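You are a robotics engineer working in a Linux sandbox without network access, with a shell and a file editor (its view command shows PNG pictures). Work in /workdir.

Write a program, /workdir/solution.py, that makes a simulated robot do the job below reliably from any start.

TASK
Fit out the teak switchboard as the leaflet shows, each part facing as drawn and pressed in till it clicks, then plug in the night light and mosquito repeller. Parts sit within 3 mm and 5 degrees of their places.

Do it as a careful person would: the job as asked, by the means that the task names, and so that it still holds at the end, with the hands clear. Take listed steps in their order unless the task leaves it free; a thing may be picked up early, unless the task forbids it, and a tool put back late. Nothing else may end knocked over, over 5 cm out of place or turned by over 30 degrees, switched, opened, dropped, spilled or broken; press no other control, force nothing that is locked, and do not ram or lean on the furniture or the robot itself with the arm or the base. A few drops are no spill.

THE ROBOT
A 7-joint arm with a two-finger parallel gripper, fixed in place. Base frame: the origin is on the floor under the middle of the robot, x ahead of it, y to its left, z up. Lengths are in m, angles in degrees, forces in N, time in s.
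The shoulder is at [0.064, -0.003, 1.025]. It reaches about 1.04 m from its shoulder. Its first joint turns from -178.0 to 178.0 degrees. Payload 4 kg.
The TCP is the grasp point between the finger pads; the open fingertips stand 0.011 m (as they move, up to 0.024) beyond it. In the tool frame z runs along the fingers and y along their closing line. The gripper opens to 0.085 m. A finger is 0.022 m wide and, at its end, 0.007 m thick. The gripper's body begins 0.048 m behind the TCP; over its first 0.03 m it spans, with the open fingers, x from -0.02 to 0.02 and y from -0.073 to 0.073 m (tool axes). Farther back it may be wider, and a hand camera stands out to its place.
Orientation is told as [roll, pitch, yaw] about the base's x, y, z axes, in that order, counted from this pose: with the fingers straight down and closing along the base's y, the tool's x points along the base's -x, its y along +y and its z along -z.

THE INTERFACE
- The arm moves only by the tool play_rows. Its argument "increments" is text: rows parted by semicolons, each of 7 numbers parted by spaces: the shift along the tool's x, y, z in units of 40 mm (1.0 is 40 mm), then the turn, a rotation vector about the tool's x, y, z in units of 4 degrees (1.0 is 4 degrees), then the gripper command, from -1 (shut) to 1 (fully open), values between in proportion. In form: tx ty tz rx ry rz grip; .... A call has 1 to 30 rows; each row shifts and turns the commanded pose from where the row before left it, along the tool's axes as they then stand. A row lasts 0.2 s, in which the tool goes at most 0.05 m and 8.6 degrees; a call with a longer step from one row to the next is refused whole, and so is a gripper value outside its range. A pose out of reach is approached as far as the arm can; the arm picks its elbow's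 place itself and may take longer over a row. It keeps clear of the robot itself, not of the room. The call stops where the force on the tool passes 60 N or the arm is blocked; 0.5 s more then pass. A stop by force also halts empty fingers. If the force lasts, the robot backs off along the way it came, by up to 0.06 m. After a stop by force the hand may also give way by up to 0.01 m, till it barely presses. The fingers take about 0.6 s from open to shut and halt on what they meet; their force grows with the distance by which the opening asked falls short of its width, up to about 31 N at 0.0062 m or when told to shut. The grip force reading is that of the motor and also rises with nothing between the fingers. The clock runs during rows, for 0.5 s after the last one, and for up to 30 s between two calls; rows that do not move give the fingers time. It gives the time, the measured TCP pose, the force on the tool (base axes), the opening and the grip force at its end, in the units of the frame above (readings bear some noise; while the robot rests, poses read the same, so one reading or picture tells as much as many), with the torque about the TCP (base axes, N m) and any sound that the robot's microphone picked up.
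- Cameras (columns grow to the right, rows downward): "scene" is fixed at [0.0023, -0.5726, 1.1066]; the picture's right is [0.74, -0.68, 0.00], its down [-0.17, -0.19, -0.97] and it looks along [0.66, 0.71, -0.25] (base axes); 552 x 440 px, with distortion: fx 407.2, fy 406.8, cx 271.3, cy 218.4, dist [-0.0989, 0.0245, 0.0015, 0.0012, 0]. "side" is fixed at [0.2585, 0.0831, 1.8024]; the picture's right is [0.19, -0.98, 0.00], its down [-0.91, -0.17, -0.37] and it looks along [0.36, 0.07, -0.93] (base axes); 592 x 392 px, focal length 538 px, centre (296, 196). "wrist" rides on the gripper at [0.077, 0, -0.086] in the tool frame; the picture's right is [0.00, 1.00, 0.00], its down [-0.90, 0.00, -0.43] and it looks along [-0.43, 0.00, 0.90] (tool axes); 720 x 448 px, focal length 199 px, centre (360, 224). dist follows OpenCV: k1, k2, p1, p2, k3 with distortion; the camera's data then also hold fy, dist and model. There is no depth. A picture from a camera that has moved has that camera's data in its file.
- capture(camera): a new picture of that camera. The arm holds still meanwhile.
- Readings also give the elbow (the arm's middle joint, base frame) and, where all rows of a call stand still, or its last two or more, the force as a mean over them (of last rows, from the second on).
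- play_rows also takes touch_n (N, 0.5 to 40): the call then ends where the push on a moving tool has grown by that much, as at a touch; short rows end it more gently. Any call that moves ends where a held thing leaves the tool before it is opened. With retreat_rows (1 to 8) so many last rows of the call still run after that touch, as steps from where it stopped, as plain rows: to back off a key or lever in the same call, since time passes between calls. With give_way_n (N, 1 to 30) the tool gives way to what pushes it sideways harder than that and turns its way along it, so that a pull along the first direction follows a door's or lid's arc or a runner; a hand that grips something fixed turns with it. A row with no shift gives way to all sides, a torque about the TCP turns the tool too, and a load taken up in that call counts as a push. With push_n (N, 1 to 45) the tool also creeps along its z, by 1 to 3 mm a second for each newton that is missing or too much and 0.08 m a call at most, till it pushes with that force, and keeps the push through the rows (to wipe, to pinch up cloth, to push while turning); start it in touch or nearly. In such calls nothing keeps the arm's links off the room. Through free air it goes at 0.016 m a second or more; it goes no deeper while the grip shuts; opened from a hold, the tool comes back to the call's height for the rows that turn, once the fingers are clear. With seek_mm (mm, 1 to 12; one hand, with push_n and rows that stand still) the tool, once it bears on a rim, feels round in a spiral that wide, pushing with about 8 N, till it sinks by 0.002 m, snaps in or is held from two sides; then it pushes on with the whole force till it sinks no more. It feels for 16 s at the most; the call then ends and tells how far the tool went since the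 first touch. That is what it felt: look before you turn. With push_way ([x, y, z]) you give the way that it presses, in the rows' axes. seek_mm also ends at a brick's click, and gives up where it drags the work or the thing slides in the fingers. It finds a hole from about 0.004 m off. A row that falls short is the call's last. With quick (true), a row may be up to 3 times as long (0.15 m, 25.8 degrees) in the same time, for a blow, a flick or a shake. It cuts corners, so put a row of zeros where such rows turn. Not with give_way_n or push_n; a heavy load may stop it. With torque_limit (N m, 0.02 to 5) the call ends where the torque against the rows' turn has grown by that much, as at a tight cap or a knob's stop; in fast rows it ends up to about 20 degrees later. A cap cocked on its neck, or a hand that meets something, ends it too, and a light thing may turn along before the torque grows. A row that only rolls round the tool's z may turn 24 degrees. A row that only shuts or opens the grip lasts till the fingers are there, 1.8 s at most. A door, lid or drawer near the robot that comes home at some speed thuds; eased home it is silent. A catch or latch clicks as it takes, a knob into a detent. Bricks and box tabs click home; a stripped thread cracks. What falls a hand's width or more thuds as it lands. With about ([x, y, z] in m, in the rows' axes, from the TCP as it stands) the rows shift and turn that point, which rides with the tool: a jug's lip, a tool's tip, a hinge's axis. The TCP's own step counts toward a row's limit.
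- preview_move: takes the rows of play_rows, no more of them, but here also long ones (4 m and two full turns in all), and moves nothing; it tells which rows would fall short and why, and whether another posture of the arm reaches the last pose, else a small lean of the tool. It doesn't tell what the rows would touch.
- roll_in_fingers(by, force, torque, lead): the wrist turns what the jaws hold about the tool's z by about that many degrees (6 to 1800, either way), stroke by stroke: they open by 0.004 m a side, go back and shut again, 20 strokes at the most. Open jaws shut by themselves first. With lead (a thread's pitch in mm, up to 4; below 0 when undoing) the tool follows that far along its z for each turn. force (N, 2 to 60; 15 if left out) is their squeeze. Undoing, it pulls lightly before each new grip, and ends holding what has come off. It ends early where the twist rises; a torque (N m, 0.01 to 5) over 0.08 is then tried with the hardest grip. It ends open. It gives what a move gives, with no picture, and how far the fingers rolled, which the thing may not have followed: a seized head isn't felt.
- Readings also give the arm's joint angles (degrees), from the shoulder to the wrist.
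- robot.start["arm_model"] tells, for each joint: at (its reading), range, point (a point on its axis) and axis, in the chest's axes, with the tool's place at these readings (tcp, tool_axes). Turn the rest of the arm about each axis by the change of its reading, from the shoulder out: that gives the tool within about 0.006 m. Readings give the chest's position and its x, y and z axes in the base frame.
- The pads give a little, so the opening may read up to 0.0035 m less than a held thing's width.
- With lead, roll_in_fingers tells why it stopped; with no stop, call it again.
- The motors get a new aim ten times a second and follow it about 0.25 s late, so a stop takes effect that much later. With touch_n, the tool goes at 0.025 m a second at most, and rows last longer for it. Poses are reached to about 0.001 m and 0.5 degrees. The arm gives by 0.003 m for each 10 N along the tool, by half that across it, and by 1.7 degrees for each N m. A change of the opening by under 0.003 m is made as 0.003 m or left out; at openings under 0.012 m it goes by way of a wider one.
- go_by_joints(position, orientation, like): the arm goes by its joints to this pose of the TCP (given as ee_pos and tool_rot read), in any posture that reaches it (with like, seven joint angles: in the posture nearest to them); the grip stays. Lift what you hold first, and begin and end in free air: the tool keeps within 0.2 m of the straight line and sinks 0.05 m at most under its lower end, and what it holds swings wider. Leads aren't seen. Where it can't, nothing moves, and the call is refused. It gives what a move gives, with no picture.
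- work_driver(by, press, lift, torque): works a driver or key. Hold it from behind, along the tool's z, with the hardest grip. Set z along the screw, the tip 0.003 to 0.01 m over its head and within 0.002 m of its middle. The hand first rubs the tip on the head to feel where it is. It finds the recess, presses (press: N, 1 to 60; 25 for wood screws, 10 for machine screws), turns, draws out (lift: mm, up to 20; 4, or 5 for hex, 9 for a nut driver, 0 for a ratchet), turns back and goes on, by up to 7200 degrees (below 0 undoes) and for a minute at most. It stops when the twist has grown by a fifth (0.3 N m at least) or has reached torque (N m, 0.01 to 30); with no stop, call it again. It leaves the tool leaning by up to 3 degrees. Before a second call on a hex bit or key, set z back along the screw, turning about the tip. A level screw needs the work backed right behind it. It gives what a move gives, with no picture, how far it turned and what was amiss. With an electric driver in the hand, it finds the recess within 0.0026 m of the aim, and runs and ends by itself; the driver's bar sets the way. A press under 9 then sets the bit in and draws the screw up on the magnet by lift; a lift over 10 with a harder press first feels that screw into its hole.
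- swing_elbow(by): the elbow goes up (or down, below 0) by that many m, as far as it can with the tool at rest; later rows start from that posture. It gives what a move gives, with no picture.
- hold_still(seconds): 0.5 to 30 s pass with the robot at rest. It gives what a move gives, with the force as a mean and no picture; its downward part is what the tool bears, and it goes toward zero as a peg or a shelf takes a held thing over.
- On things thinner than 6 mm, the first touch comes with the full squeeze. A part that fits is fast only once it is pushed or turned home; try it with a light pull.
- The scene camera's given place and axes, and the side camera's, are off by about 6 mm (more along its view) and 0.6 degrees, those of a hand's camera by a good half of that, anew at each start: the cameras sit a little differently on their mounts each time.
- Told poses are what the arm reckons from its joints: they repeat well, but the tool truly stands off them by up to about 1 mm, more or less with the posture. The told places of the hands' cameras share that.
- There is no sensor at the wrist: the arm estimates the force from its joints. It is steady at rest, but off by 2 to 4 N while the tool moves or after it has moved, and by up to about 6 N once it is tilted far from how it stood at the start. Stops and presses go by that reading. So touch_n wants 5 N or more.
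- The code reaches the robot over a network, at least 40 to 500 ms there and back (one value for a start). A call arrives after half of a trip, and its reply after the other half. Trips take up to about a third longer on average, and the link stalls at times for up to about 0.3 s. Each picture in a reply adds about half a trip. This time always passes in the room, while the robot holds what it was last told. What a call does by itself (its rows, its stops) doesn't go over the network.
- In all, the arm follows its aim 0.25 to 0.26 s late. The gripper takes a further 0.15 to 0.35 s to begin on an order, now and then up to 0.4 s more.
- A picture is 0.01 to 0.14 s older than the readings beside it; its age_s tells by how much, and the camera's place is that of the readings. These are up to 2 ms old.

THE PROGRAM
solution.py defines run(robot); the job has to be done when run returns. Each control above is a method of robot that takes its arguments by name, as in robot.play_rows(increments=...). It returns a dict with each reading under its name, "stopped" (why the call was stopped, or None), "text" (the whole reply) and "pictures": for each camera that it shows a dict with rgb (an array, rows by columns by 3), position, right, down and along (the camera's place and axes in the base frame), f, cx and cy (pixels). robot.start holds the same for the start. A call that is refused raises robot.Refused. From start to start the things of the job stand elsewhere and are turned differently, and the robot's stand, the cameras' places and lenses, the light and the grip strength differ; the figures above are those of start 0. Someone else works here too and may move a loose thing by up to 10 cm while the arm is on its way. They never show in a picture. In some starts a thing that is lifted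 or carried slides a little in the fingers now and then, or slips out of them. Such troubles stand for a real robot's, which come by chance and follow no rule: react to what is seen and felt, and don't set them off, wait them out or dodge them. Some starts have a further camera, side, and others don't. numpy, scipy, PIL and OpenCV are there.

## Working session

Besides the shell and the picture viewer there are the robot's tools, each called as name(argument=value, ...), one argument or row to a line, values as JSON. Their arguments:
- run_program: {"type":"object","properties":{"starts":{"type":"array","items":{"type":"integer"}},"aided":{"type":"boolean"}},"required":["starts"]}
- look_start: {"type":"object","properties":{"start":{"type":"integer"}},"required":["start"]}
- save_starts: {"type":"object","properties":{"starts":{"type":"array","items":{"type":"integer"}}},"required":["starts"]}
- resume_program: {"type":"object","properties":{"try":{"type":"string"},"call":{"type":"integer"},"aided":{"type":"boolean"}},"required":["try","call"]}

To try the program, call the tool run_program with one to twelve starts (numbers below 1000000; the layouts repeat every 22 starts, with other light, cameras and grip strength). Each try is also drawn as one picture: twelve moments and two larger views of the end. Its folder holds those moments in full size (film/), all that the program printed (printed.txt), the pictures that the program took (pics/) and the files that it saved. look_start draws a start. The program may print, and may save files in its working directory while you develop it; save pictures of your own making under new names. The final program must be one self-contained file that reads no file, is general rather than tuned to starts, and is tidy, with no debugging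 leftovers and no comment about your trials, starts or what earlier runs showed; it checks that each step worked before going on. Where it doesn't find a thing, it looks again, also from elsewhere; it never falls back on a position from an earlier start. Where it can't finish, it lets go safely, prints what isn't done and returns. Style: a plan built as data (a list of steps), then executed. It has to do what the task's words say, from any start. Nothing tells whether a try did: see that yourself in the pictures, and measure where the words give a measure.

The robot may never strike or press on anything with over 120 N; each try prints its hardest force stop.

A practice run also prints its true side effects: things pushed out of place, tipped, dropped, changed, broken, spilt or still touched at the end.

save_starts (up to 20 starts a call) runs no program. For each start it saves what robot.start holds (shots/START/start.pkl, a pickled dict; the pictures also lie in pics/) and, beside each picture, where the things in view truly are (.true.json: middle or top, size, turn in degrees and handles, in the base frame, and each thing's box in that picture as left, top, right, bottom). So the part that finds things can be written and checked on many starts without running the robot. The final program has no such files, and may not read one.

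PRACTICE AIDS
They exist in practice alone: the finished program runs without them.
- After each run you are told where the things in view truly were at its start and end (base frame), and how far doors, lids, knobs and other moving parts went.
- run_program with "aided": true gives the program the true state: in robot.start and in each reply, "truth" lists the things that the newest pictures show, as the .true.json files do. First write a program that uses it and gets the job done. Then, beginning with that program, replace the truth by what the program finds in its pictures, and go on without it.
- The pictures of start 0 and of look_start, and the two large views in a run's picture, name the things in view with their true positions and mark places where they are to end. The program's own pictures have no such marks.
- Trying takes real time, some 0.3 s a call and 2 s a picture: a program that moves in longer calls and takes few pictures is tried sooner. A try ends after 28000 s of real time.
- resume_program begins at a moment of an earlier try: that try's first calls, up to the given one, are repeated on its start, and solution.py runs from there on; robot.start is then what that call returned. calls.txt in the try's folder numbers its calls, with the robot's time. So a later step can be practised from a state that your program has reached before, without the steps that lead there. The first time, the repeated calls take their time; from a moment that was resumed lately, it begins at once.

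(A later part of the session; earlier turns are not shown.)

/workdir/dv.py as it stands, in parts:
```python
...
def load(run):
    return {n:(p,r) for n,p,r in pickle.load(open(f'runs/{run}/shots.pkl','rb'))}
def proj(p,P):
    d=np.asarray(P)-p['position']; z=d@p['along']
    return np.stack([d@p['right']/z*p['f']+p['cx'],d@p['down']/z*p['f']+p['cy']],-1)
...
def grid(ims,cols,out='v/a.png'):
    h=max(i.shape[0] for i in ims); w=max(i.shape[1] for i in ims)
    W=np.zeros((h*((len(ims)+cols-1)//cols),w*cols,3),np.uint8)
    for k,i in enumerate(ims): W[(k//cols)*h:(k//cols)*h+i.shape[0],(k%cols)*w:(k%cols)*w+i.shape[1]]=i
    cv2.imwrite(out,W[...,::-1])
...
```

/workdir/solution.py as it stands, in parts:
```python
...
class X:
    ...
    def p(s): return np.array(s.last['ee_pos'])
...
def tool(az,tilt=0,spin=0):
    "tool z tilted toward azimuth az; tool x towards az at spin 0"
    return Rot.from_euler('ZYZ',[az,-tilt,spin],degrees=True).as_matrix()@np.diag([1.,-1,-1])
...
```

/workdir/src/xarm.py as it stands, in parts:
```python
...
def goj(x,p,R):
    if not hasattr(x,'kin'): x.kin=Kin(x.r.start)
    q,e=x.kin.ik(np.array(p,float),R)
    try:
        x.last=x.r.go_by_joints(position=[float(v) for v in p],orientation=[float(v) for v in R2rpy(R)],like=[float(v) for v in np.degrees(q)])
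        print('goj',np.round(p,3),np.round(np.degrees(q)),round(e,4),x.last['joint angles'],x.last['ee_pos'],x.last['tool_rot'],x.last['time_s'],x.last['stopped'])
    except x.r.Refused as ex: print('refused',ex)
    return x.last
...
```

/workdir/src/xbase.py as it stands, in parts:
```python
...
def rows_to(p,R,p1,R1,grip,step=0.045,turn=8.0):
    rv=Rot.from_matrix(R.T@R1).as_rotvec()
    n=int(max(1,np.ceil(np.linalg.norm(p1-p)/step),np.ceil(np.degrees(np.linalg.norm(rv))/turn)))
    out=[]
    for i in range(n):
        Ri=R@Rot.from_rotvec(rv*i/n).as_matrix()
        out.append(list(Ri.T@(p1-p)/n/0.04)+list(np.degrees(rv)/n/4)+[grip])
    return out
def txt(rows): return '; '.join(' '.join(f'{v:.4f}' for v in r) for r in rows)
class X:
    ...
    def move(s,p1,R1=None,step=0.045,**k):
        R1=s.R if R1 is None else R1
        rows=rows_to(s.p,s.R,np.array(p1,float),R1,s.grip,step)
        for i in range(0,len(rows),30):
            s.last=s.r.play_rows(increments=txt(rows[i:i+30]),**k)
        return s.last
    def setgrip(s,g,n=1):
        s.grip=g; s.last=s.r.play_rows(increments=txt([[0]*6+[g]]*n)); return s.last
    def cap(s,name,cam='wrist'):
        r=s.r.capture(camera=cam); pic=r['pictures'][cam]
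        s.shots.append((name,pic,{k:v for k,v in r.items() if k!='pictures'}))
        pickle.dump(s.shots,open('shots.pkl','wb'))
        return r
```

View /workdir/v/a.png

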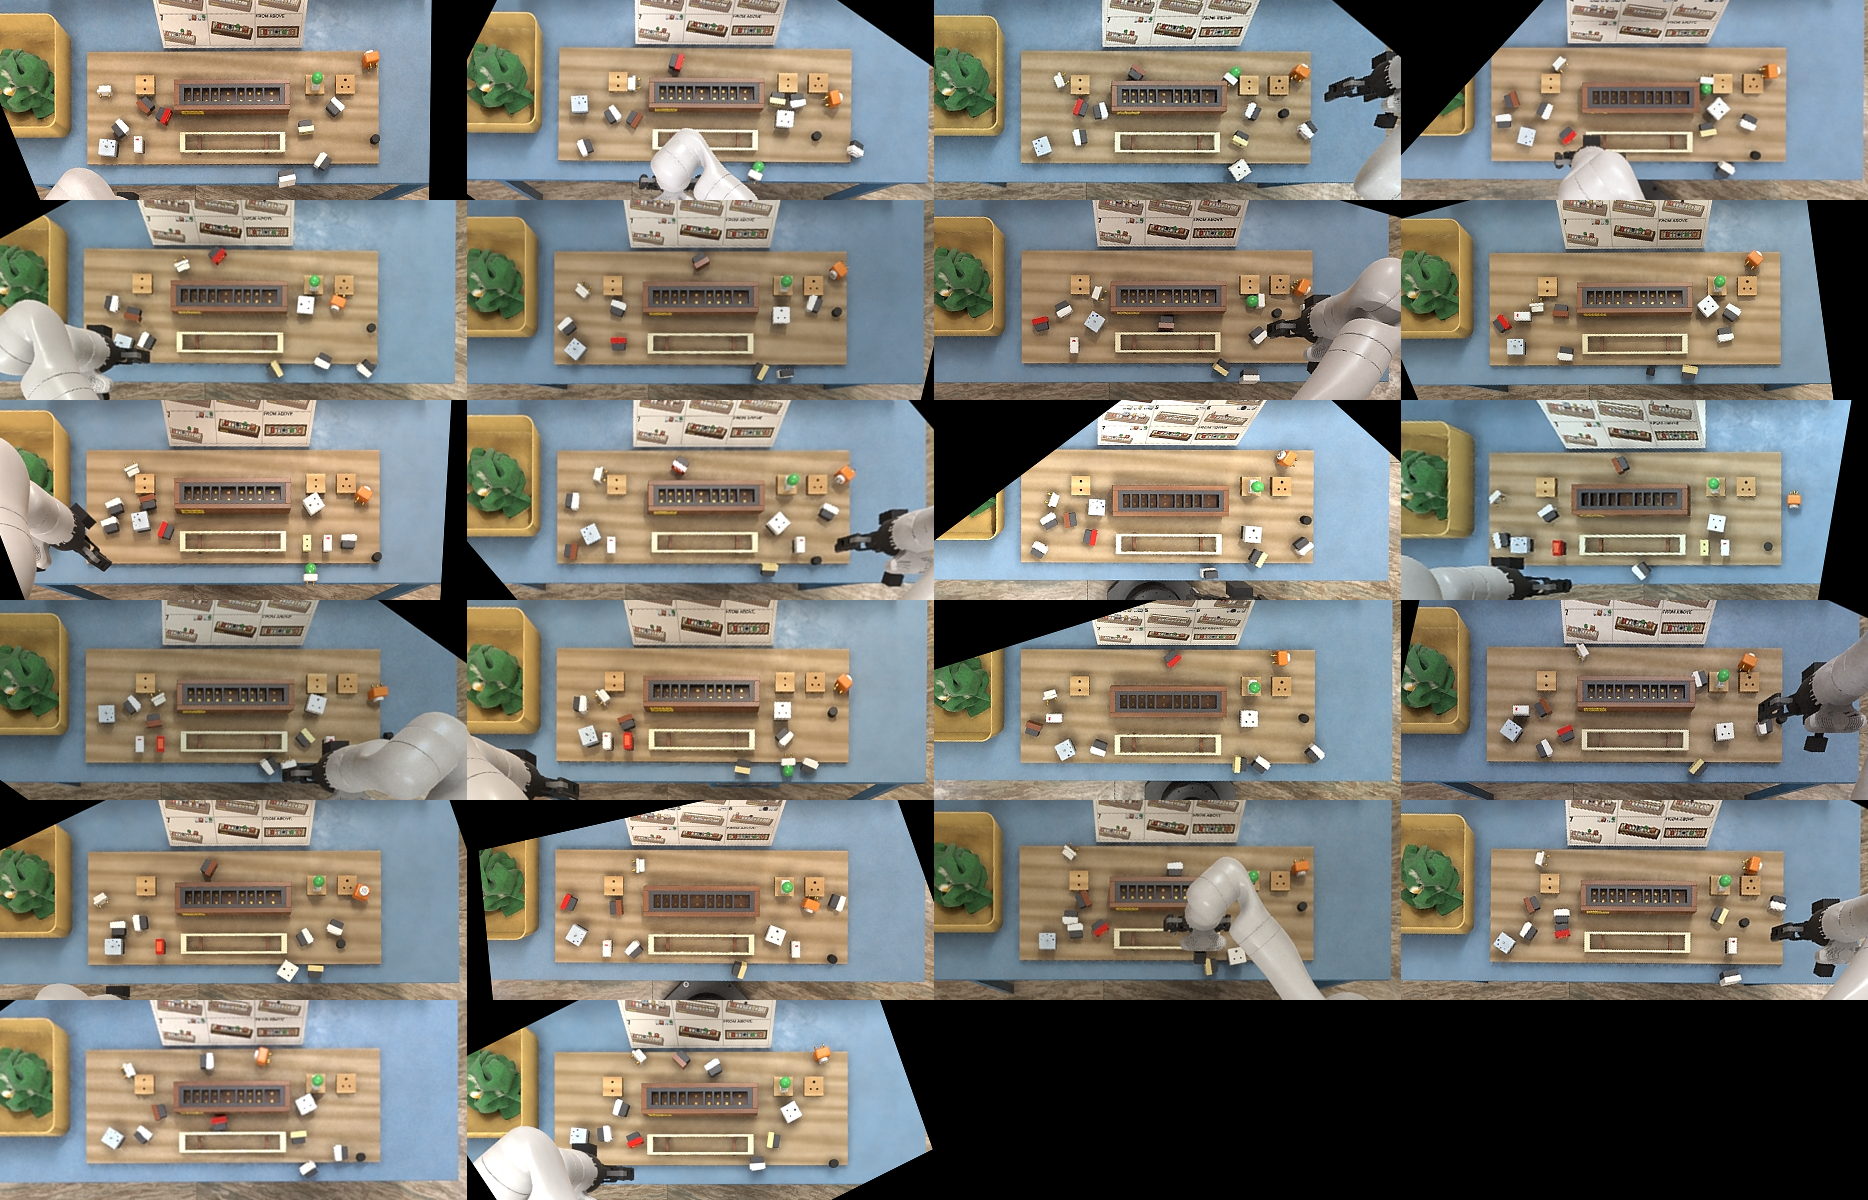

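View /workdir/v/b.png

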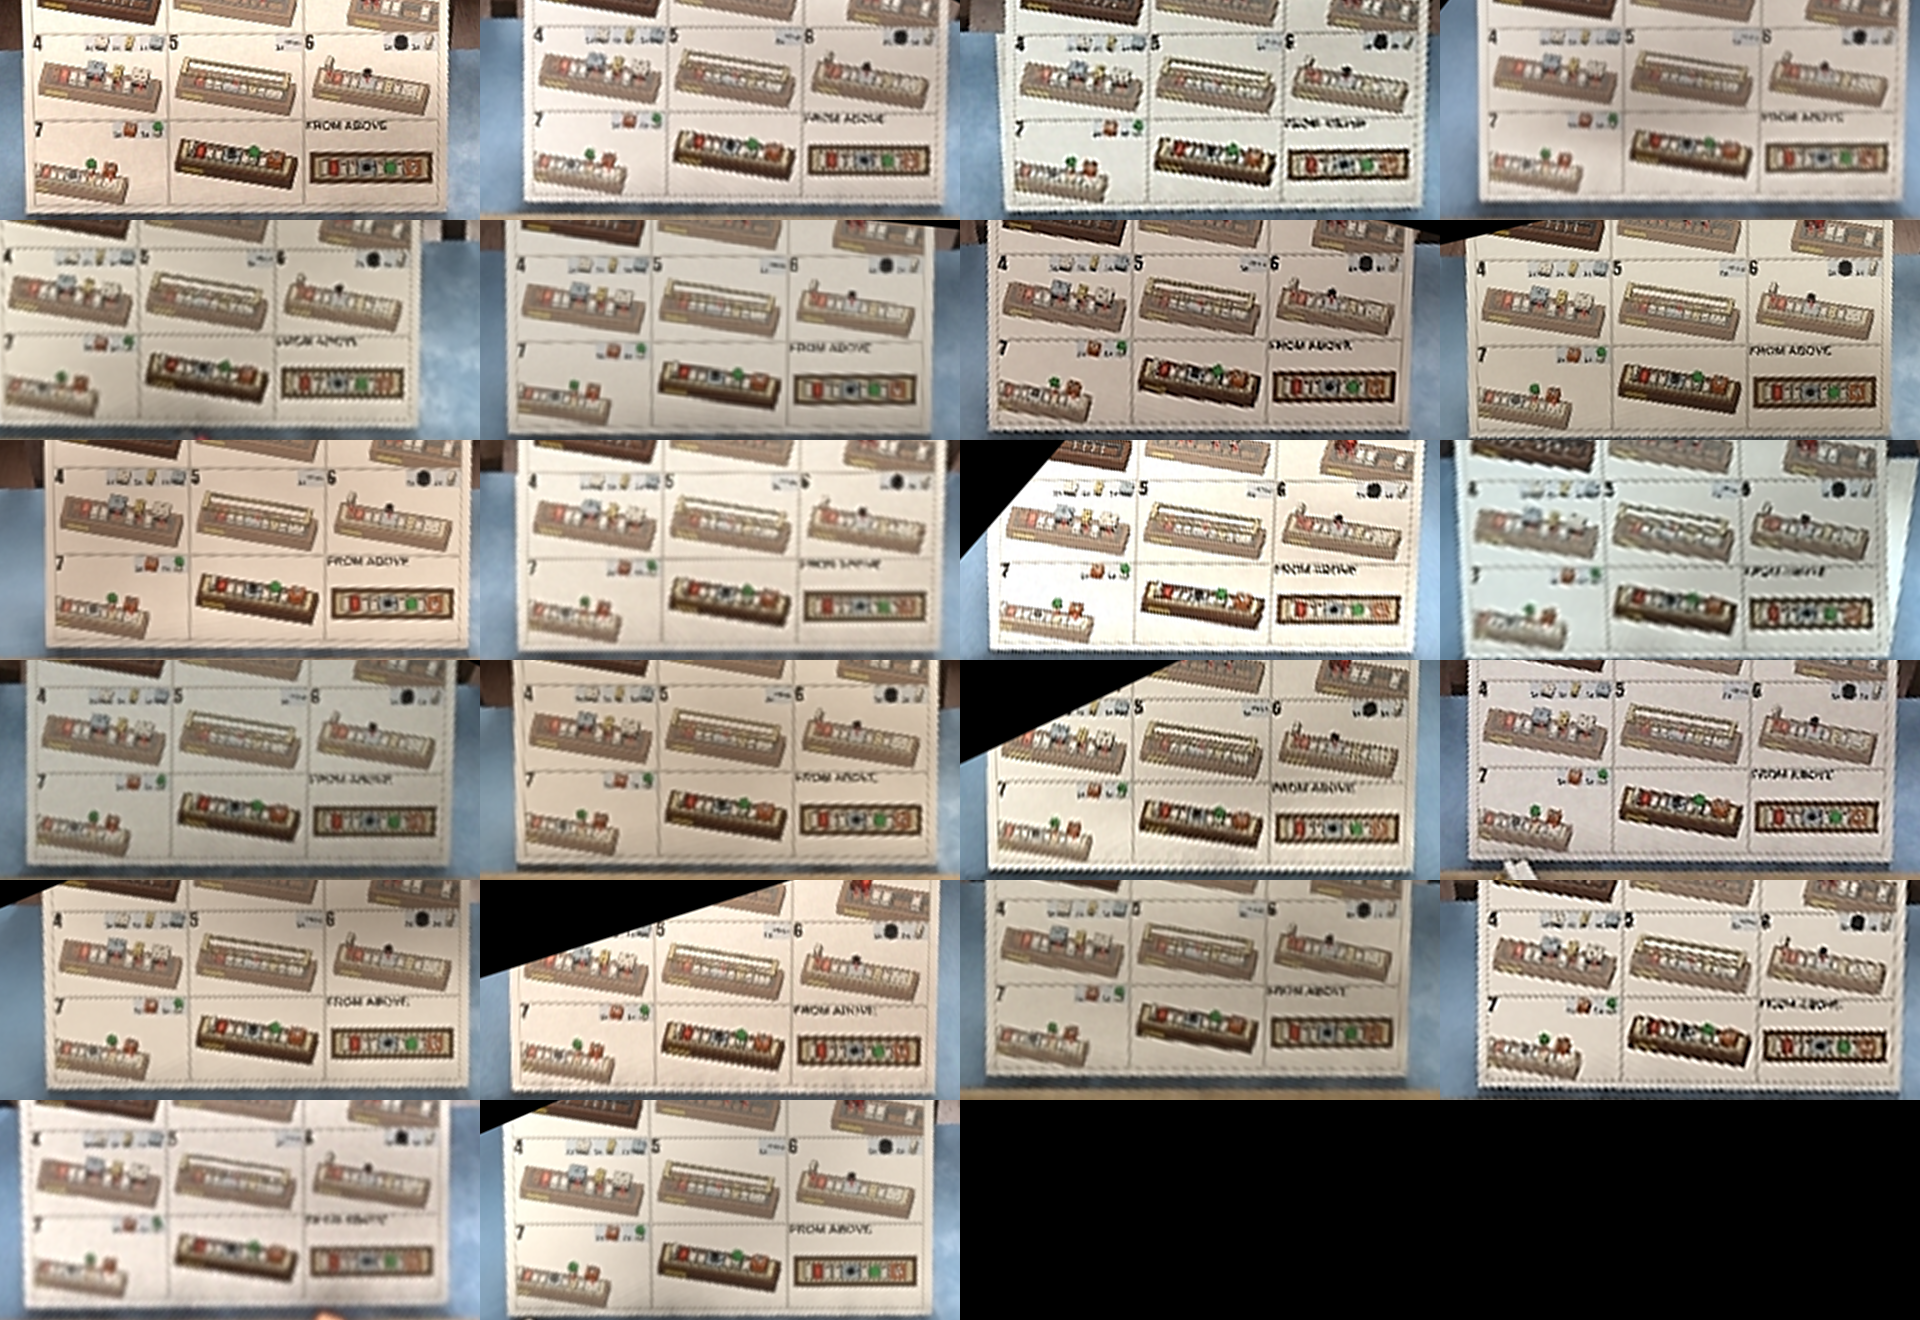

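```bash
cd /workdir
cat > src/00_head.py <<'E'
"""Fit out the teak switchboard as the leaflet shows, then plug in the night light and the mosquito repeller.

The hand camera finds the board and the loose parts by fitting shape models to its pictures. Each part is
fetched (and laid down and taken anew until it can be held the right way), lined up over its place by sight,
let in, pressed home and checked. The order of the work is the list PLAN at the end of the file.
Models are given in millimetres, all else in metres; poses are 4 x 4 matrices in the robot's base frame.
"""
import itertools
from collections import namedtuple
from functools import cached_property

import cv2
import numpy as np
from scipy.spatial import ConvexHull
from scipy.spatial.transform import Rotation

MM = 0.001
X, Y, Z = np.eye(3)


class Trouble(Exception):
    """Something did not go as meant; the text says what."""


# ---------------------------------------------------------------- poses

def pose(position=(0, 0, 0), rotation=None):
    T = np.eye(4)
    T[:3, 3] = position
    if rotation is not None:
        T[:3, :3] = rotation
    return T


def turn(axis, degrees):
    return Rotation.from_rotvec(np.asarray(axis, float) * np.radians(degrees)).as_matrix()


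def inverse(T):
    return pose(-T[:3, :3].T @ T[:3, 3], T[:3, :3].T)


def apply(T, points):
    return np.asarray(points) @ T[:3, :3].T + T[:3, 3]


def shifted(T, by):
    return pose(by) @ T


def from_twist(twist):
    return pose(twist[:3], Rotation.from_rotvec(twist[3:]).as_matrix())


def to_twist(T):
    return np.r_[T[:3, 3], Rotation.from_matrix(T[:3, :3]).as_rotvec()]


def apart(A, B):
    """Distance (m) and angle (degrees) between two poses."""
    twist = to_twist(inverse(A) @ B)
    return np.linalg.norm(twist[:3]), np.degrees(np.linalg.norm(twist[3:]))


def between(A, B, share):
    return A @ from_twist(to_twist(inverse(A) @ B) * share)


def unit(v):
    return v / np.linalg.norm(v, axis=-1, keepdims=True)


def sphere_points(n):
    k = np.arange(n) + 0.5
    z, a = 1 - 2 * k / n, np.pi * (1 + 5 ** 0.5) * k
    return np.c_[np.sqrt(1 - z * z) * np.cos(a), np.sqrt(1 - z * z) * np.sin(a), z]


E
cat > src/10_solid.py <<'E'
# ---------------------------------------------------------------- shapes

class Solid:
    """A convex piece of one colour. A mark is a flat patch on a face: it is seen but takes no room."""

    def __init__(self, colour, points, mark=False, rounding=0.0):
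        self.colour, self.mark, self.rounding = colour, mark, rounding * MM
        self.points = np.asarray(points, float) * MM
        self.hull = ConvexHull(self.points)
        self.planes = np.unique(self.hull.equations.round(7), axis=0)
        low, high = self.points.min(0), self.points.max(0)
        self.middle, self.half = (low + high) / 2, (high - low) / 2


def block(colour, width, depth, z0, z1, x=0, y=0, rounding=0, mark=False):
    signs = np.array(list(itertools.product((-1, 1), repeat=3)))
    points = signs * (np.array([width, depth, z1 - z0]) / 2 - rounding)
    if rounding:
        corner = unit(np.array([c for c in itertools.product((0.0, 1.0), repeat=3) if any(c)]))
        points = (points[:, None] + rounding * signs[:, None] * corner).reshape(-1, 3)
    return Solid(colour, points + [x, y, (z0 + z1) / 2], mark, rounding)


def lathe(colour, profile, x=0, y=0, sides=12, mark=False, rounding=0):
    """A round piece from (z, diameter) pairs."""
    a = np.arange(sides) * 2 * np.pi / sides
    rings = [np.c_[x + d / 2 * np.cos(a), y + d / 2 * np.sin(a), np.full(sides, z)] for z, d in profile]
    return Solid(colour, np.vstack(rings), mark, rounding)


def ball(colour, diameter, z):
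    return Solid(colour, sphere_points(120) * diameter / 2 + [0, 0, z], rounding=diameter / 2)


def patch(colour, width, depth, z, x=0, y=0):
    return block(colour, width, depth, z - 0.05, z + 0.05, x, y, mark=True)


def dot(colour, diameter, z, x=0, y=0):
    return lathe(colour, [(z - 0.05, diameter), (z + 0.05, diameter)], x, y, mark=True)


def pin(diameter, length, x, y):
    return lathe("brass", [(0, diameter), (2.5 - length, diameter), (-length, diameter / 2)], x, y, sides=8)


def cast(solids, origin, rays):
    """For each ray the index of the first solid that it meets (-1: none) and 1 / its distance in ray lengths."""
    index, nearness = np.full(len(rays), -1), np.zeros(len(rays))
    for i, solid in enumerate(solids):
        gap = solid.planes[:, :3] @ origin + solid.planes[:, 3]
        front = gap > 0
        if front.any():
            w = (solid.planes[:, :3] / -(gap[:, None] + 1e-12)) @ rays.T
            enter = w[front].min(0)
            hit = (enter > w[~front].max(0)) & (enter > nearness)
            index[hit], nearness[hit] = i, enter[hit]
    return index, nearness


E
cat > dim0.py <<'E'
# dev: parametrised models, dims fitted to pictures
exec(open('/workdir/src/00_head.py').read()); exec(open('/workdir/src/10_solid.py').read())
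import dv,pickle
R0=np.diag([-1.,1,-1])
class V:
    def __init__(s,p):
        s.img=p['rgb'].astype('f'); s.f=p['f']; s.c=np.array([p['cx'],p['cy']])
        u,_,vt=np.linalg.svd(np.c_[p['right'],p['down'],p['along']]); s.T0=pose(p['position'],u@vt); s.T=s.T0; s.off=0
    def proj(s,Pc): return Pc[...,:2]/Pc[...,2:]*s.f+s.c+s.off
    def rays(s,uv): return np.c_[(uv-s.c-s.off)/s.f,np.ones(len(uv))]
def outline(solids,T,v,step=2.5,use=None):
    C=inverse(v.T)@T; out=[]
    for i,s in enumerate(solids):
        if use is not None and i not in use: continue
        Pc=apply(C,s.points)
        if Pc[:,2].min()<0.01: continue
        uv=v.proj(Pc); h=cv2.convexHull(uv.astype('f'),returnPoints=False)[:,0]; a,b=h,np.roll(h,-1)
        d=uv[b]-uv[a]; L=np.linalg.norm(d,axis=1)+1e-9; cum=np.r_[0,np.cumsum(L)]
        t=np.arange(step/2,cum[-1],step); k=np.searchsorted(cum,t)-1; fr=(t-cum[k])/L[k]
        q=uv[a[k]]+fr[:,None]*d[k]
        fr=fr/Pc[b[k],2]/(fr/Pc[b[k],2]+(1-fr)/Pc[a[k],2])
        n=np.c_[d[k,1],-d[k,0]]/L[k,None]
        out.append(np.c_[np.full(len(t),i),a[k],b[k],fr,q,n])
    if not out: return np.zeros((0,8))
    o=np.vstack(out); o=o[(o[:,4]>8)&(o[:,4]<712)&(o[:,5]>8)&(o[:,5]<250)]
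    Ci=inverse(C); col=np.array([s.colour for s in solids]+['none'])
    ins,_=cast(solids,Ci[:3,3],v.rays(o[:,4:6]-1.2*o[:,6:8])@Ci[:3,:3].T)
    ous,_=cast(solids,Ci[:3,3],v.rays(o[:,4:6]+1.2*o[:,6:8])@Ci[:3,:3].T)
    return o[(ins==o[:,0])&(col[ous]!=col[ins])]
def search(v,o,L):
    s=np.arange(-L-1.5,L+1.51,0.5); n=o[:,6:8]; t=np.c_[-n[:,1],n[:,0]]
    prof=0
    for k in (-1,0,1):
        q=(o[:,None,4:6]+s[None,:,None]*n[:,None]+k*0.7*t[:,None]).astype('f')
        prof=prof+cv2.remap(v.img,q[...,0],q[...,1],cv2.INTER_CUBIC)/3
    g=np.linalg.norm(prof[:,4:]-prof[:,:-4],axis=2); s=s[2:-2]
    peak=(g[:,1:-1]>=g[:,:-2])&(g[:,1:-1]>=g[:,2:])
    sc=peak*np.sqrt(g[:,1:-1])*np.exp(-0.5*(s[1:-1]/L*1.2)**2); k=sc.argmax(1)+1; r=np.arange(len(k))
    a,b,c=g[r,k-1],g[r,k],g[r,k+1]
    d=s[k]+0.25*(a-c)/np.minimum(a-2*b+c,-1e-6)
    ok=(sc.max(1)>0)&(b>14)
    o=o.copy(); o[:,4:6]+=d[:,None]*n
    return o[ok]
def pts(solids,o):
    P=np.zeros((len(o),3))
    for i,s in enumerate(solids):
        m=o[:,0]==i; P[m]=s.points[o[m,1].astype(int)]*(1-o[m,3:4])+s.points[o[m,2].astype(int)]*o[m,3:4]
    return P
def res(P,T,v,o): return ((v.proj(apply(inverse(v.T)@T,P))-o[:,4:6])*o[:,6:8]).sum(1)
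def draw(solids,T,v,half=60,sc=4,centre=None):
    o=outline(solids,T,v,1.0); u=v.proj(apply(inverse(v.T)@T,np.zeros(3) if centre is None else centre))
    M=np.array([[sc,0,sc*(half-u[0])],[0,sc,sc*(half-u[1])]]); im=cv2.warpAffine(v.img,M,(2*half*sc,2*half*sc),flags=cv2.INTER_CUBIC).clip(0,255).astype('u1')
    for q in o[:,4:6]@M[:,:2].T+M[:,2]: cv2.circle(im,(int(round(q[0])),int(round(q[1]))),1 if sc>2 else 0,(0,255,255),-1)
    return im
def case_model(d):
    S=[block('teak',d['W'],d['D'],-44,d['zt']),patch('grey',d['gw'],d['gd'],max(d['zt'],0)+0.0)]
    for i in range(9): S.append(patch('hole',d['ww'] if i in(4,8) else d['nw'],d['sd'],0.1,d[f's{i}']))
    return S
CASE=dict(W=336,D=88,zt=0,gw=306,gd=60,ww=44.6,nw=20.6,sd=38.6,**{f's{i}':x for i,x in enumerate([-128,-102,-76,-50,-12,26,52,78,116])})
E
cat > dim1.py <<'E'
exec(open('dim0.py').read())
from scipy.optimize import least_squares
out={}
for run,c,yaw in [('006_start11',[0.617,0.14,0.791],-90),('006_start8',[0.585,0.358,0.791],-45)]:
    S=dv.load(run); vs=[V(S[n][0]) for n in S if n.startswith('case') or n in('sv2','sv3','sv4')]
    T=pose(c,turn(Z,yaw)); H=np.eye(4); d=dict(CASE); off=np.zeros(2)
    for it,L in enumerate([8,6,4,3,2,2,2,2]):
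        free=[k for k in d if k not in('zt',)] if it>3 else []
        for v in vs: v.T=v.T0@H; v.off=off
        sol=case_model(d); obs=[search(v,outline(sol,T,v,4),L) for v in vs]
        P0=[pts(sol,o) for o in obs]; dP=[[pts(s2,o)-p for o,p in zip(obs,P0)] for s2 in [case_model({**d,k:d[k]+1}) for k in free]]
        def f(x):
            r=[]
            for j,(v,o) in enumerate(zip(vs,obs)):
                v.T=v.T0@H@from_twist(x[6:12]*1e-3); v.off=off+x[12:14]*(it>3)
                r.append(res(P0[j]+sum(x[14+k]*dP[k][j] for k in range(len(free))),T@from_twist(x[:6]*1e-3),v,o))
            return np.r_[np.concatenate(r),x*0.01,[(d[k]+x[14+i]-CASE[k])*3 for i,k in enumerate(free) if k in('s0',)]]
        r=least_squares(f,np.zeros(14+len(free)),loss='cauchy',f_scale=L/4); x=r.x
        T=T@from_twist(x[:6]*1e-3); H=H@from_twist(x[6:12]*1e-3); off=off+x[12:14]*(it>3)
        for i,k in enumerate(free): d[k]+=x[14+i]
        print(it,np.median(abs(r.fun)).round(3),len(r.fun),T[:3,3].round(4),Rotation.from_matrix(T[:3,:3]).as_euler('xyz',degrees=True).round(2),(to_twist(H)*[1e3,1e3,1e3,57.3,57.3,57.3]).round(2),off.round(2))
    print({k:round(float(x),2) for k,x in d.items()})
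    print([np.median(abs(res(pts(sol,o),T,v,o))).round(2) for v,o in zip(vs,obs)])
    out[run]=(T,H,off)
    dv.grid([draw(sol,T,vs[k],220,2) for k in (4,10)],2)
pickle.dump(out,open('cal.pkl','wb'))
E
python3 dim1.py
```

```text
0 0.75 8511 [0.6171 0.139  0.7915] [-6.700e-01  7.000e-02 -9.007e+01] [-0.49  0.79 -4.75  0.2  -0.32  0.02] [0. 0.]
1 0.49 8764 [0.6171 0.1387 0.7913] [-6.800e-01 -8.000e-02 -9.008e+01] [-0.37  0.32 -5.51  0.02 -0.38  0.02] [0. 0.]
2 0.46 8739 [0.6171 0.1387 0.7913] [-6.000e-01 -7.000e-02 -9.008e+01] [-0.35  0.31 -5.52  0.01 -0.38  0.01] [0. 0.]
3 0.441 8727 [0.6171 0.1387 0.7913] [-5.500e-01 -6.000e-02 -9.008e+01] [-0.37  0.29 -5.52  0.01 -0.38 -0.01] [0. 0.]
4 0.244 8729 [0.6171 0.1386 0.7911] [-1.300e-01 -5.000e-02 -9.006e+01] [-0.49 -0.2  -5.09  0.01 -0.36 -0.  ] [-0.12 -0.39]
5 0.225 8745 [0.6171 0.1386 0.7911] [-8.000e-02 -4.000e-02 -9.006e+01] [-0.47 -0.18 -5.11 -0.01 -0.38  0.01] [-0.12 -0.33]
6 0.223 8733 [0.617  0.1386 0.7911] [-1.300e-01 -4.000e-02 -9.006e+01] [-0.48 -0.16 -5.11 -0.   -0.38  0.01] [-0.15 -0.32]
7 0.222 8731 [0.617  0.1385 0.7911] [-1.500e-01 -2.000e-02 -9.006e+01] [-0.52 -0.13 -5.11 -0.   -0.38  0.  ] [-0.2  -0.28]
{'W': 334.99, 'D': 86.47, 'zt': 0.0, 'gw': 304.9, 'gd': 61.43, 'ww': 44.82, 'nw': 20.79, 'sd': 38.8, 's0': -128.06, 's1': -102.11, 's2': -76.12, 's3': -50.14, 's4': -12.13, 's5': 25.79, 's6': 51.82, 's7': 77.73, 's8': 115.7}
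[np.float64(0.32), np.float64(0.27), np.float64(0.2), np.float64(0.18), np.float64(0.17), np.float64(0.28), np.float64(0.14), np.float64(0.14), np.float64(0.3), np.float64(0.19), np.float64(0.31), np.float64(0.19), np.float64(0.2), np.float64(0.26)]
0 0.679 8505 [0.5855 0.3583 0.7913] [ -1.33  -0.1  -45.  ] [-1.11  3.24 -1.38 -0.36  0.02  0.17] [0. 0.]
1 0.47 8743 [0.5856 0.3582 0.7915] [ -0.83  -0.05 -44.99] [-1.24  4.18 -1.33 -0.2   0.04  0.2 ] [0. 0.]
2 0.433 8765 [0.5855 0.3582 0.7915] [ -0.56  -0.05 -44.99] [-1.24  4.2  -1.34 -0.2   0.04  0.19] [0. 0.]
3 0.402 8763 [0.5855 0.3582 0.7914] [ -0.45  -0.05 -44.99] [-1.26  4.14 -1.31 -0.21  0.05  0.18] [0. 0.]
4 0.262 8756 [0.5856 0.3581 0.7914] [-1.100e-01 -2.000e-02 -4.496e+01] [-1.68  3.84 -1.12 -0.34  0.01  0.15] [-0.83  0.15]
5 0.225 8803 [0.5856 0.3581 0.7913] [ 1.000e-02 -4.000e-02 -4.496e+01] [-1.77  3.59 -1.06 -0.37  0.    0.2 ] [-0.95 -0.03]
6 0.221 8808 [0.5856 0.3581 0.7912] [ 4.000e-02 -2.000e-02 -4.497e+01] [-1.72  3.53 -1.   -0.36 -0.    0.21] [-0.88 -0.1 ]
7 0.218 8810 [0.5856 0.3581 0.7912] [ 5.000e-02 -2.000e-02 -4.497e+01] [-1.7   3.53 -1.   -0.36 -0.    0.21] [-0.85 -0.11]
{'W': 334.89, 'D': 87.06, 'zt': 0.0, 'gw': 304.76, 'gd': 61.38, 'ww': 44.88, 'nw': 20.87, 'sd': 38.81, 's0': -127.93, 's1': -101.97, 's2': -76.0, 's3': -50.04, 's4': -12.05, 's5': 25.92, 's6': 51.93, 's7': 77.93, 's8': 115.88}
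[np.float64(0.22), np.float64(0.17), np.float64(0.17), np.float64(0.28), np.float64(0.26), np.float64(0.44), np.float64(0.2), np.float64(0.18), np.float64(0.2), np.float64(0.49), np.float64(0.23), np.float64(0.16), np.float64(0.19), np.float64(0.23)]
```

```bash
cd /workdir; cat src/xbase.py src/xarm.py - > solution.py <<'E'
def show(tag,r): print(tag,r['time_s'],r['ee_pos'],r['tool_rot'],r['contact_force'],r['opening'],r['finger_force'],r['stopped'])
def run(robot):
    x=X(robot)
    goj(x,[0.52,-0.20,0.90],tool(90,0))
    for i in range(2): x.last=robot.hold_still(seconds=0.5); show('hold',x.last)
    print(x.last['text'])
    for i in range(2): x.last=robot.play_rows(increments=txt([[0]*6+[1]])); show('zero',x.last)
    for i in range(3): x.last=robot.play_rows(increments=txt([[0.0125,0,0,0,0,0,1]])); show('+0.5mm',x.last)
    x.last=robot.hold_still(seconds=0.5); show('hold',x.last)
    x.last=robot.play_rows(increments=txt([[1,0,0,0,0,0,1]]*2)); show('+80mm',x.last)
    x.last=robot.play_rows(increments=txt([[-1,0,0,0,0,0,1]]*2)); show('-80mm',x.last)
    for i in range(2): x.last=robot.hold_still(seconds=0.5); show('hold',x.last)
    x.last=robot.play_rows(increments=txt([[0,0,0,0,0,0.05,1]])); show('+0.2deg',x.last)
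    for g in [0.5,0.2,0,-0.5,-1,1]:
        show(f'grip{g}',x.setgrip(g)); x.cap(f'g{g}'); x.cap(f's{g}','scene')
    for g in [1,0.1,-1]:
        x.move([0.70,-0.22,0.80],tool(90,0)); x.setgrip(g,3); 
        x.move([0.70,-0.22,0.785]); x.last=robot.hold_still(seconds=0.5); show('over',x.last)
        x.last=robot.play_rows(increments=txt([[0,0,0.03,0,0,0,g]]*30),touch_n=6); show('touch',x.last)
        if g==1: print(x.last['text'])
        x.last=robot.hold_still(seconds=0.5); show('hold',x.last)
        x.last=robot.play_rows(increments=txt([[0]*6+[g]]*3)); show('zero',x.last)
        x.last=robot.play_rows(increments=txt([[0]*6+[g]]*10),push_n=20); show('push',x.last)
        if g==1: print(x.last['text'])
        x.last=robot.hold_still(seconds=0.5); show('hold',x.last)
        x.last=robot.play_rows(increments=txt([[0,0,-0.5,0,0,0,g]])); show('up20',x.last)
    print(robot.preview_move(increments='0 0 -5 0 0 0 1; 20 0 0 0 0 0 1'))
E
```

```text
(no output)
```

run_program(
  starts=[11],
)

```text
start 11: the program ran to its end; ended at 67 s after 63 calls; force stops 0; side effects: none; picture: runs/007_start11/film.png
truly, at the start (base frame, m): rocker module middle [0.501, 0.53, 0.758], turned -79.0 degrees; rocker module middle [0.581, 0.391, 0.758], turned -148.0 degrees; rocker module middle [0.477, -0.135, 0.767], turned -90.0 degrees; rocker module middle [0.412, 0.117, 0.754], turned -166.0 degrees; fuse module middle [0.726, 0.177, 0.758], turned -64.0 degrees; indicator module middle [0.477, 0.355, 0.766], turned -90.0 degrees; fan regulator module middle [0.486, 0.465, 0.77], turned -90.0 degrees; two-pin module middle [0.477, -0.075, 0.765], turned -90.0 degrees; three-pin module middle [0.549, -0.11, 0.765], turned 80.0 degrees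; cover frame middle [0.487, 0.14, 0.761], turned -90.0 degrees; porcelain fuse carrier middle [0.625, 0.545, 0.758], turned 44.0 degrees; regulator cap middle [0.482, -0.26, 0.756], turned -177.0 degrees; night light middle [0.659, -0.105, 0.782], turned -90.0 degrees; mosquito repeller middle [0.622, -0.337, 0.756], turned -91.0 degrees; teak switch case middle [0.617, 0.14, 0.769], turned -90.0 degrees; switchboard work board middle [0.597, 0.14, 0.749], turned -90.0 degrees
truly, at the end (base frame, m): rocker module middle [0.502, 0.53, 0.758], turned -79.0 degrees; rocker module middle [0.581, 0.391, 0.758], turned -148.0 degrees; rocker module middle [0.477, -0.135, 0.767], turned -90.0 degrees; rocker module middle [0.412, 0.117, 0.754], turned -166.0 degrees; fuse module middle [0.726, 0.177, 0.758], turned -64.0 degrees; indicator module middle [0.477, 0.355, 0.766], turned -90.0 degrees; fan regulator module middle [0.486, 0.465, 0.77], turned -90.0 degrees; two-pin module middle [0.477, -0.075, 0.765], turned -90.0 degrees; three-pin module middle [0.549, -0.11, 0.765], turned 80.0 degrees; cover frame middle [0.487, 0.14, 0.761], turned -90.0 degrees; porcelain fuse carrier middle [0.625, 0.545, 0.758], turned 44.0 degrees; regulator cap middle [0.482, -0.26, 0.756], turned -177.0 degrees; night light middle [0.659, -0.105, 0.782], turned -90.0 degrees; mosquito repeller middle [0.622, -0.337, 0.756], turned -91.0 degrees; kulfi stand middle [0.613, -0.26, 0.528], turned -90.0 degrees; kulfi work board middle [0.618, -0.3, 0.473], turned -90.0 degrees
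2]
tool_rot: [-1.0, -0.1, -90.3]
contact_force: [-7.5, 3.3, 20.1]
mean force: [-6.89, 2.74, 16.8]
wrist_torque: [0.1, 0.84, 0.11]
opening: 0.0856
finger_force: 3.7
joint angles: [-19.3, 67.1, -1.2, 42.9, 1.5, 71.0, 108.0]
elbow: [0.4239, -0.133, 1.1881]
joints allow a turn about the tool's z of: [300.0, -80.0]
chest position: [-0.0006, 0.0002, 1.025]
chest axes: [[1.0, 0.0, 0.0006], [0.0, 1.0, -0.0002], [-0.0006, 0.0002, 1.0]]
hold 38.6 [0.7004, -0.2199, 0.772] [-1.1, -0.1, -90.3] [-7.6, 3.3, 20.1] 0.0856 3.2 None
up20 39.4 [0.7006, -0.2201, 0.7755] [-0.3, 0.0, -90.3] [-3.1, 1.1, -0.5] 0.0848 0.0 None
over 43.5 [0.7001, -0.2203, 0.7848] [0.3, 0.2, -89.8] [-3.1, 1.6, 0.7] 0.0467 0.0 None
touch 45.5 [0.7003, -0.2203, 0.7842] [0.2, 0.2, -89.8] [-1.7, 2.5, -0.5] 0.0467 0.3 stopped in row 7: the force on the tool changed by as much as was asked; the commanded pose now lies on the row's line, as far along as the tool got
hold 46.6 [0.7004, -0.2203, 0.7842] [0.3, 0.2, -89.8] [-1.5, 2.3, -1.0] 0.0467 0.4 None
zero 47.8 [0.7004, -0.2203, 0.7842] [0.3, 0.2, -89.8] [-1.4, 2.4, -1.0] 0.0467 0.5 None
push 50.3 [0.7013, -0.2202, 0.7838] [-0.1, 0.1, -89.9] [-6.2, 4.0, 20.9] 0.0484 7.1 None
hold 51.4 [0.7013, -0.2202, 0.7838] [-0.1, 0.1, -89.9] [-6.2, 4.0, 21.1] 0.0484 6.2 None
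up20 52.3 [0.6996, -0.2195, 0.786] [0.4, 0.0, -89.8] [-3.3, 1.0, -1.1] 0.0467 0.0 None
over 56.7 [0.7003, -0.2197, 0.7849] [-0.1, -0.2, -89.8] [-1.2, 0.7, -0.2] 0.0 28.6 None
touch 60.6 [0.7001, -0.2196, 0.7706] [-0.1, -0.2, -89.8] [-3.1, 2.4, -0.8] 0.0 29.0 stopped in row 17: the force on the tool changed by as much as was asked; the commanded pose now lies on the row's line, as far along as the tool got
hold 61.7 [0.7003, -0.2196, 0.7706] [-0.1, -0.2, -89.8] [-3.0, 2.3, -1.1] 0.0 28.8 None
zero 62.8 [0.7003, -0.2196, 0.7706] [-0.1, -0.2, -89.8] [-2.9, 2.4, -1.2] 0.0 29.0 None
push 65.4 [0.7006, -0.2197, 0.7705] [0.0, -0.1, -89.7] [-12.3, 5.3, 19.2] 0.0 31.1 None
hold 66.5 [0.7006, -0.2197, 0.7705] [0.0, -0.1, -89.7] [-12.3, 5.2, 19.3] 0.0 31.0 None
up20 67.2 [0.7006, -0.2197, 0.7755] [-0.1, -0.2, -89.8] [-1.8, 1.4, -3.3] 0.0 29.0 None
{'stopped': None, 'text': 'would fall short: row 2 (row 2: joint 4 at its end (1 is at the shoulder); short by 0.323 m and 0.0 degrees; no clear posture reaches the last pose from here)', 'would fall short': 'row 2 (row 2: joint 4 at its end (1 is at the shoulder); short by 0.323 m and 0.0 degrees; no clear posture reaches the last pose from here)', 'pictures': {}}
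```

```bash
cd /workdir; cat runs/007_start11/printed.txt | grep -v chest | head -62 | cut -c1-200
```

```text
goj [ 0.52 -0.2   0.9 ] [-24.  34.  -0.  88.   0.  58. 114.] 0.0 [-24.9, 34.0, -1.9, 87.7, 1.3, 58.5, 112.4] [0.5195, -0.2008, 0.8995] [-0.1, 0.0, -90.2] 2.6 None
hold 3.7 [0.5197, -0.2004, 0.8999] [-0.1, 0.0, -90.1] [-3.0, 1.7, -1.4] 0.0853 0.1 None
hold 4.8 [0.5197, -0.2004, 0.8997] [-0.1, 0.0, -90.1] [-3.0, 1.8, -1.4] 0.0853 0.0 None
time_s: 4.8
ee_pos: [0.5197, -0.2004, 0.8997]
tool_rot: [-0.1, 0.0, -90.1]
contact_force: [-3.0, 1.8, -1.4]
mean force: [-2.96, 1.77, -1.39]
wrist_torque: [-0.04, -0.51, 0.01]
opening: 0.0853
finger_force: 0.0
joint angles: [-24.8, 33.9, -1.9, 87.7, 1.3, 58.5, 112.4]
elbow: [0.271, -0.1031, 1.374]
zero 5.5 [0.5197, -0.2004, 0.8998] [-0.1, 0.0, -90.1] [-2.9, 1.8, -1.4] 0.0853 0.1 None
zero 6.3 [0.5197, -0.2004, 0.8998] [-0.1, 0.0, -90.1] [-2.9, 1.7, -1.4] 0.0853 0.1 None
+0.5mm 7.1 [0.5197, -0.2004, 0.8998] [-0.1, 0.0, -90.1] [-2.9, 1.8, -1.4] 0.0853 0.1 None
+0.5mm 7.8 [0.5202, -0.1988, 0.8997] [-0.1, 0.0, -90.1] [-1.8, -0.2, -0.8] 0.0853 0.0 None
+0.5mm 8.6 [0.5202, -0.1988, 0.8998] [-0.1, 0.0, -90.1] [-1.8, -0.2, -0.9] 0.0853 0.0 None
hold 9.7 [0.5202, -0.1988, 0.8997] [-0.1, 0.0, -90.1] [-1.8, -0.2, -0.9] 0.0853 0.1 None
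+80mm 10.6 [0.5195, -0.1179, 0.8999] [-0.1, -0.2, -90.2] [-2.9, 0.3, 1.4] 0.0853 0.1 None
-80mm 11.6 [0.5202, -0.1986, 0.9001] [-0.1, 0.2, -90.1] [-1.8, 0.2, -1.4] 0.0853 0.0 None
hold 12.7 [0.5201, -0.1985, 0.9] [-0.1, 0.0, -90.1] [-2.4, 1.6, -1.3] 0.0853 0.1 None
hold 13.8 [0.5201, -0.1985, 0.8999] [-0.1, 0.0, -90.1] [-2.4, 1.6, -1.3] 0.0853 0.1 None
+0.2deg 14.5 [0.5201, -0.1985, 0.8999] [-0.1, 0.0, -90.1] [-2.4, 1.6, -1.3] 0.0853 0.1 None
grip0.5 15.7 [0.5201, -0.1985, 0.8999] [-0.1, 0.0, -90.1] [-2.4, 1.6, -1.4] 0.064 0.1 None
grip0.2 17.1 [0.5201, -0.1985, 0.8999] [-0.1, 0.0, -90.1] [-2.4, 1.6, -1.4] 0.0512 0.0 None
grip0 18.5 [0.5201, -0.1985, 0.8999] [-0.1, 0.0, -90.1] [-2.4, 1.6, -1.4] 0.042 0.0 None
grip-0.5 19.9 [0.5201, -0.1985, 0.8999] [-0.1, 0.0, -90.1] [-2.4, 1.6, -1.4] 0.0212 0.0 None
grip-1 21.3 [0.5201, -0.1985, 0.8999] [-0.1, 0.0, -90.1] [-2.4, 1.6, -1.4] 0.0 30.7 None
grip1 23.1 [0.5201, -0.1985, 0.8999] [-0.1, 0.0, -90.1] [-2.4, 1.6, -1.4] 0.0848 0.1 None
over 29.4 [0.7003, -0.22, 0.7848] [-0.1, 0.0, -90.1] [-3.9, 0.9, 0.0] 0.0848 0.0 None
touch 32.7 [0.7006, -0.2197, 0.7733] [-0.3, 0.0, -90.1] [-1.7, -0.2, 1.8] 0.0848 0.2 stopped in row 14: the force on the tool changed by as much as was asked; the commanded pose now lies on the row's 
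time_s: 32.7
ee_pos: [0.7006, -0.2197, 0.7733]
tool_rot: [-0.3, 0.0, -90.1]
contact_force: [-1.7, -0.2, 1.8]
wrist_torque: [0.16, -0.05, 0.08]
opening: 0.0848
finger_force: 0.2
joint angles: [-19.4, 66.2, -1.3, 44.6, 1.4, 69.4, 108.3]
elbow: [0.4211, -0.1329, 1.195]
joints allow a turn about the tool's z of: [300.0, -80.0]
stopped in row 14: the force on the tool changed by as much as was asked; the commanded pose now lies on the row's line, as far along as the tool got
hold 33.8 [0.7006, -0.2197, 0.7734] [-0.2, 0.0, -90.1] [-2.2, -0.1, 1.4] 0.0848 0.0 None
zero 35.0 [0.7006, -0.2197, 0.7734] [-0.2, 0.0, -90.1] [-2.3, -0.1, 1.4] 0.0848 0.7 None
push 37.5 [0.7004, -0.2199, 0.772] [-1.0, -0.1, -90.3] [-7.5, 3.3, 20.1] 0.0856 3.7 None
time_s: 37.5
ee_pos: [0.7004, -0.2199, 0.772]
tool_rot: [-1.0, -0.1, -90.3]
contact_force: [-7.5, 3.3, 20.1]
mean force: [-6.89, 2.74, 16.8]
wrist_torque: [0.1, 0.84, 0.11]
opening: 0.0856
finger_force: 3.7
joint angles: [-19.3, 67.1, -1.2, 42.9, 1.5, 71.0, 108.0]
elbow: [0.4239, -0.133, 1.1881]
joints allow a turn about the tool's z of: [300.0, -80.0]
hold 38.6 [0.7004, -0.2199, 0.772] [-1.1, -0.1, -90.3] [-7.6, 3.3, 20.1] 0.0856 3.2 None
up20 39.4 [0.7006, -0.2201, 0.7755] [-0.3, 0.0, -90.3] [-3.1, 1.1, -0.5] 0.0848 0.0 None
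over 43.5 [0.7001, -0.2203, 0.7848] [0.3, 0.2, -89.8] [-3.1, 1.6, 0.7] 0.0467 0.0 None
touch 45.5 [0.7003, -0.2203, 0.7842] [0.2, 0.2, -89.8] [-1.7, 2.5, -0.5] 0.0467 0.3 stopped in row 7: the force on the tool changed by as much as was asked; the commanded pose now lies on the row's li
hold 46.6 [0.7004, -0.2203, 0.7842] [0.3, 0.2, -89.8] [-1.5, 2.3, -1.0] 0.0467 0.4 None
```

```bash
cd /workdir; cat src/xbase.py src/xarm.py - > solution.py <<'E'
def run(robot):
    x=X(robot); rng=np.random.default_rng(0)
    C=[None,None]
    def go(p,R):
        goj(x,p,R); C[0]=np.array(p,float); C[1]=R
    def path(pts,still=0,**k):
        rows=[]
        for p,step in pts:
            rows+=rows_to(C[0],C[1],p,C[1],x.grip,step); C[0]=p
        rows+=[[0]*6+[x.grip]]*still
        x.last=robot.play_rows(increments=txt(rows),**k)
    def err(): return np.r_[(x.p-C[0])*1e3,Rot.from_matrix(x.R@C[1].T).as_rotvec()*57.3]
    for p0,R in [([0.62,0.10,0.90],tool(90,0)),([0.70,0.10,0.90],tool(90,-30))]:
        go(p0,R); p0=np.array(p0)
        for mode in ['small','down','slowdown','dither','side']:
            E=[];E2=[]
            for i in range(6):
                t=p0+rng.normal(0,0.0012,3)
                if mode=='small': path([(t,0.01)],1)
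                if mode=='down': path([(t+[0,0,0.02],0.02),(t,0.01)],1)
                if mode=='slowdown': path([(t+[0,0,0.01],0.02),(t,0.001)],1)
                if mode=='dither': path([(t+np.array([1,1,1])*a*1e-3,0.02) for a in (3,-3,2,-2,1.2,-1.2,0.6,-0.6,0)],1)
                if mode=='side': path([(t+[0.006,0.006,0.006],0.02),(t,0.002)],1)
                E.append(err()); x.last=robot.hold_still(seconds=1); E2.append(err())
            print(mode,np.mean(E,0).round(2),np.std(E,0).round(2),'|',np.mean(E2,0).round(2),np.std(E2,0).round(2))
    x.setgrip(-1)
    go([0.70,0.0,0.86],tool(90,0)); path([(np.array([0.70,0.0,0.776]),0.02)],1)
    for F in (10,30):
        x.last=robot.play_rows(increments=txt([[0]*6+[-1]]*10),push_n=F); print('push',x.last['time_s'],x.last['ee_pos'],x.last['contact_force'],x.last['stopped'])
        x.last=robot.play_rows(increments=txt([[0,0,-0.5,0,0,0,-1]]*2)); print(x.last['ee_pos'])
        x.last=robot.hold_still(seconds=2); print(x.last['ee_pos'],x.last['contact_force'])
        x.move([0.70,0.0,0.776])
    for i in range(8):
        x.last=robot.play_rows(increments=txt([[0,0,0.05,0,0,0,-1]])); print('2mm',x.last['ee_pos'],x.last['contact_force'],x.last['stopped'])
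    x.last=robot.play_rows(increments=txt([[0,0,-0.4,0,0,0,-1]])); print(x.last['ee_pos'])
    x.last=robot.play_rows(increments=txt([[0,0,0.025,0,0,0,-1]]*30),touch_n=25); print('touch25',x.last['ee_pos'],x.last['contact_force'],x.last['stopped'])
    x.last=robot.play_rows(increments=txt([[0,0,-0.5,0,0,0,-1]]*2)); print(x.last['ee_pos'])
E
```

```text
(no output)
```

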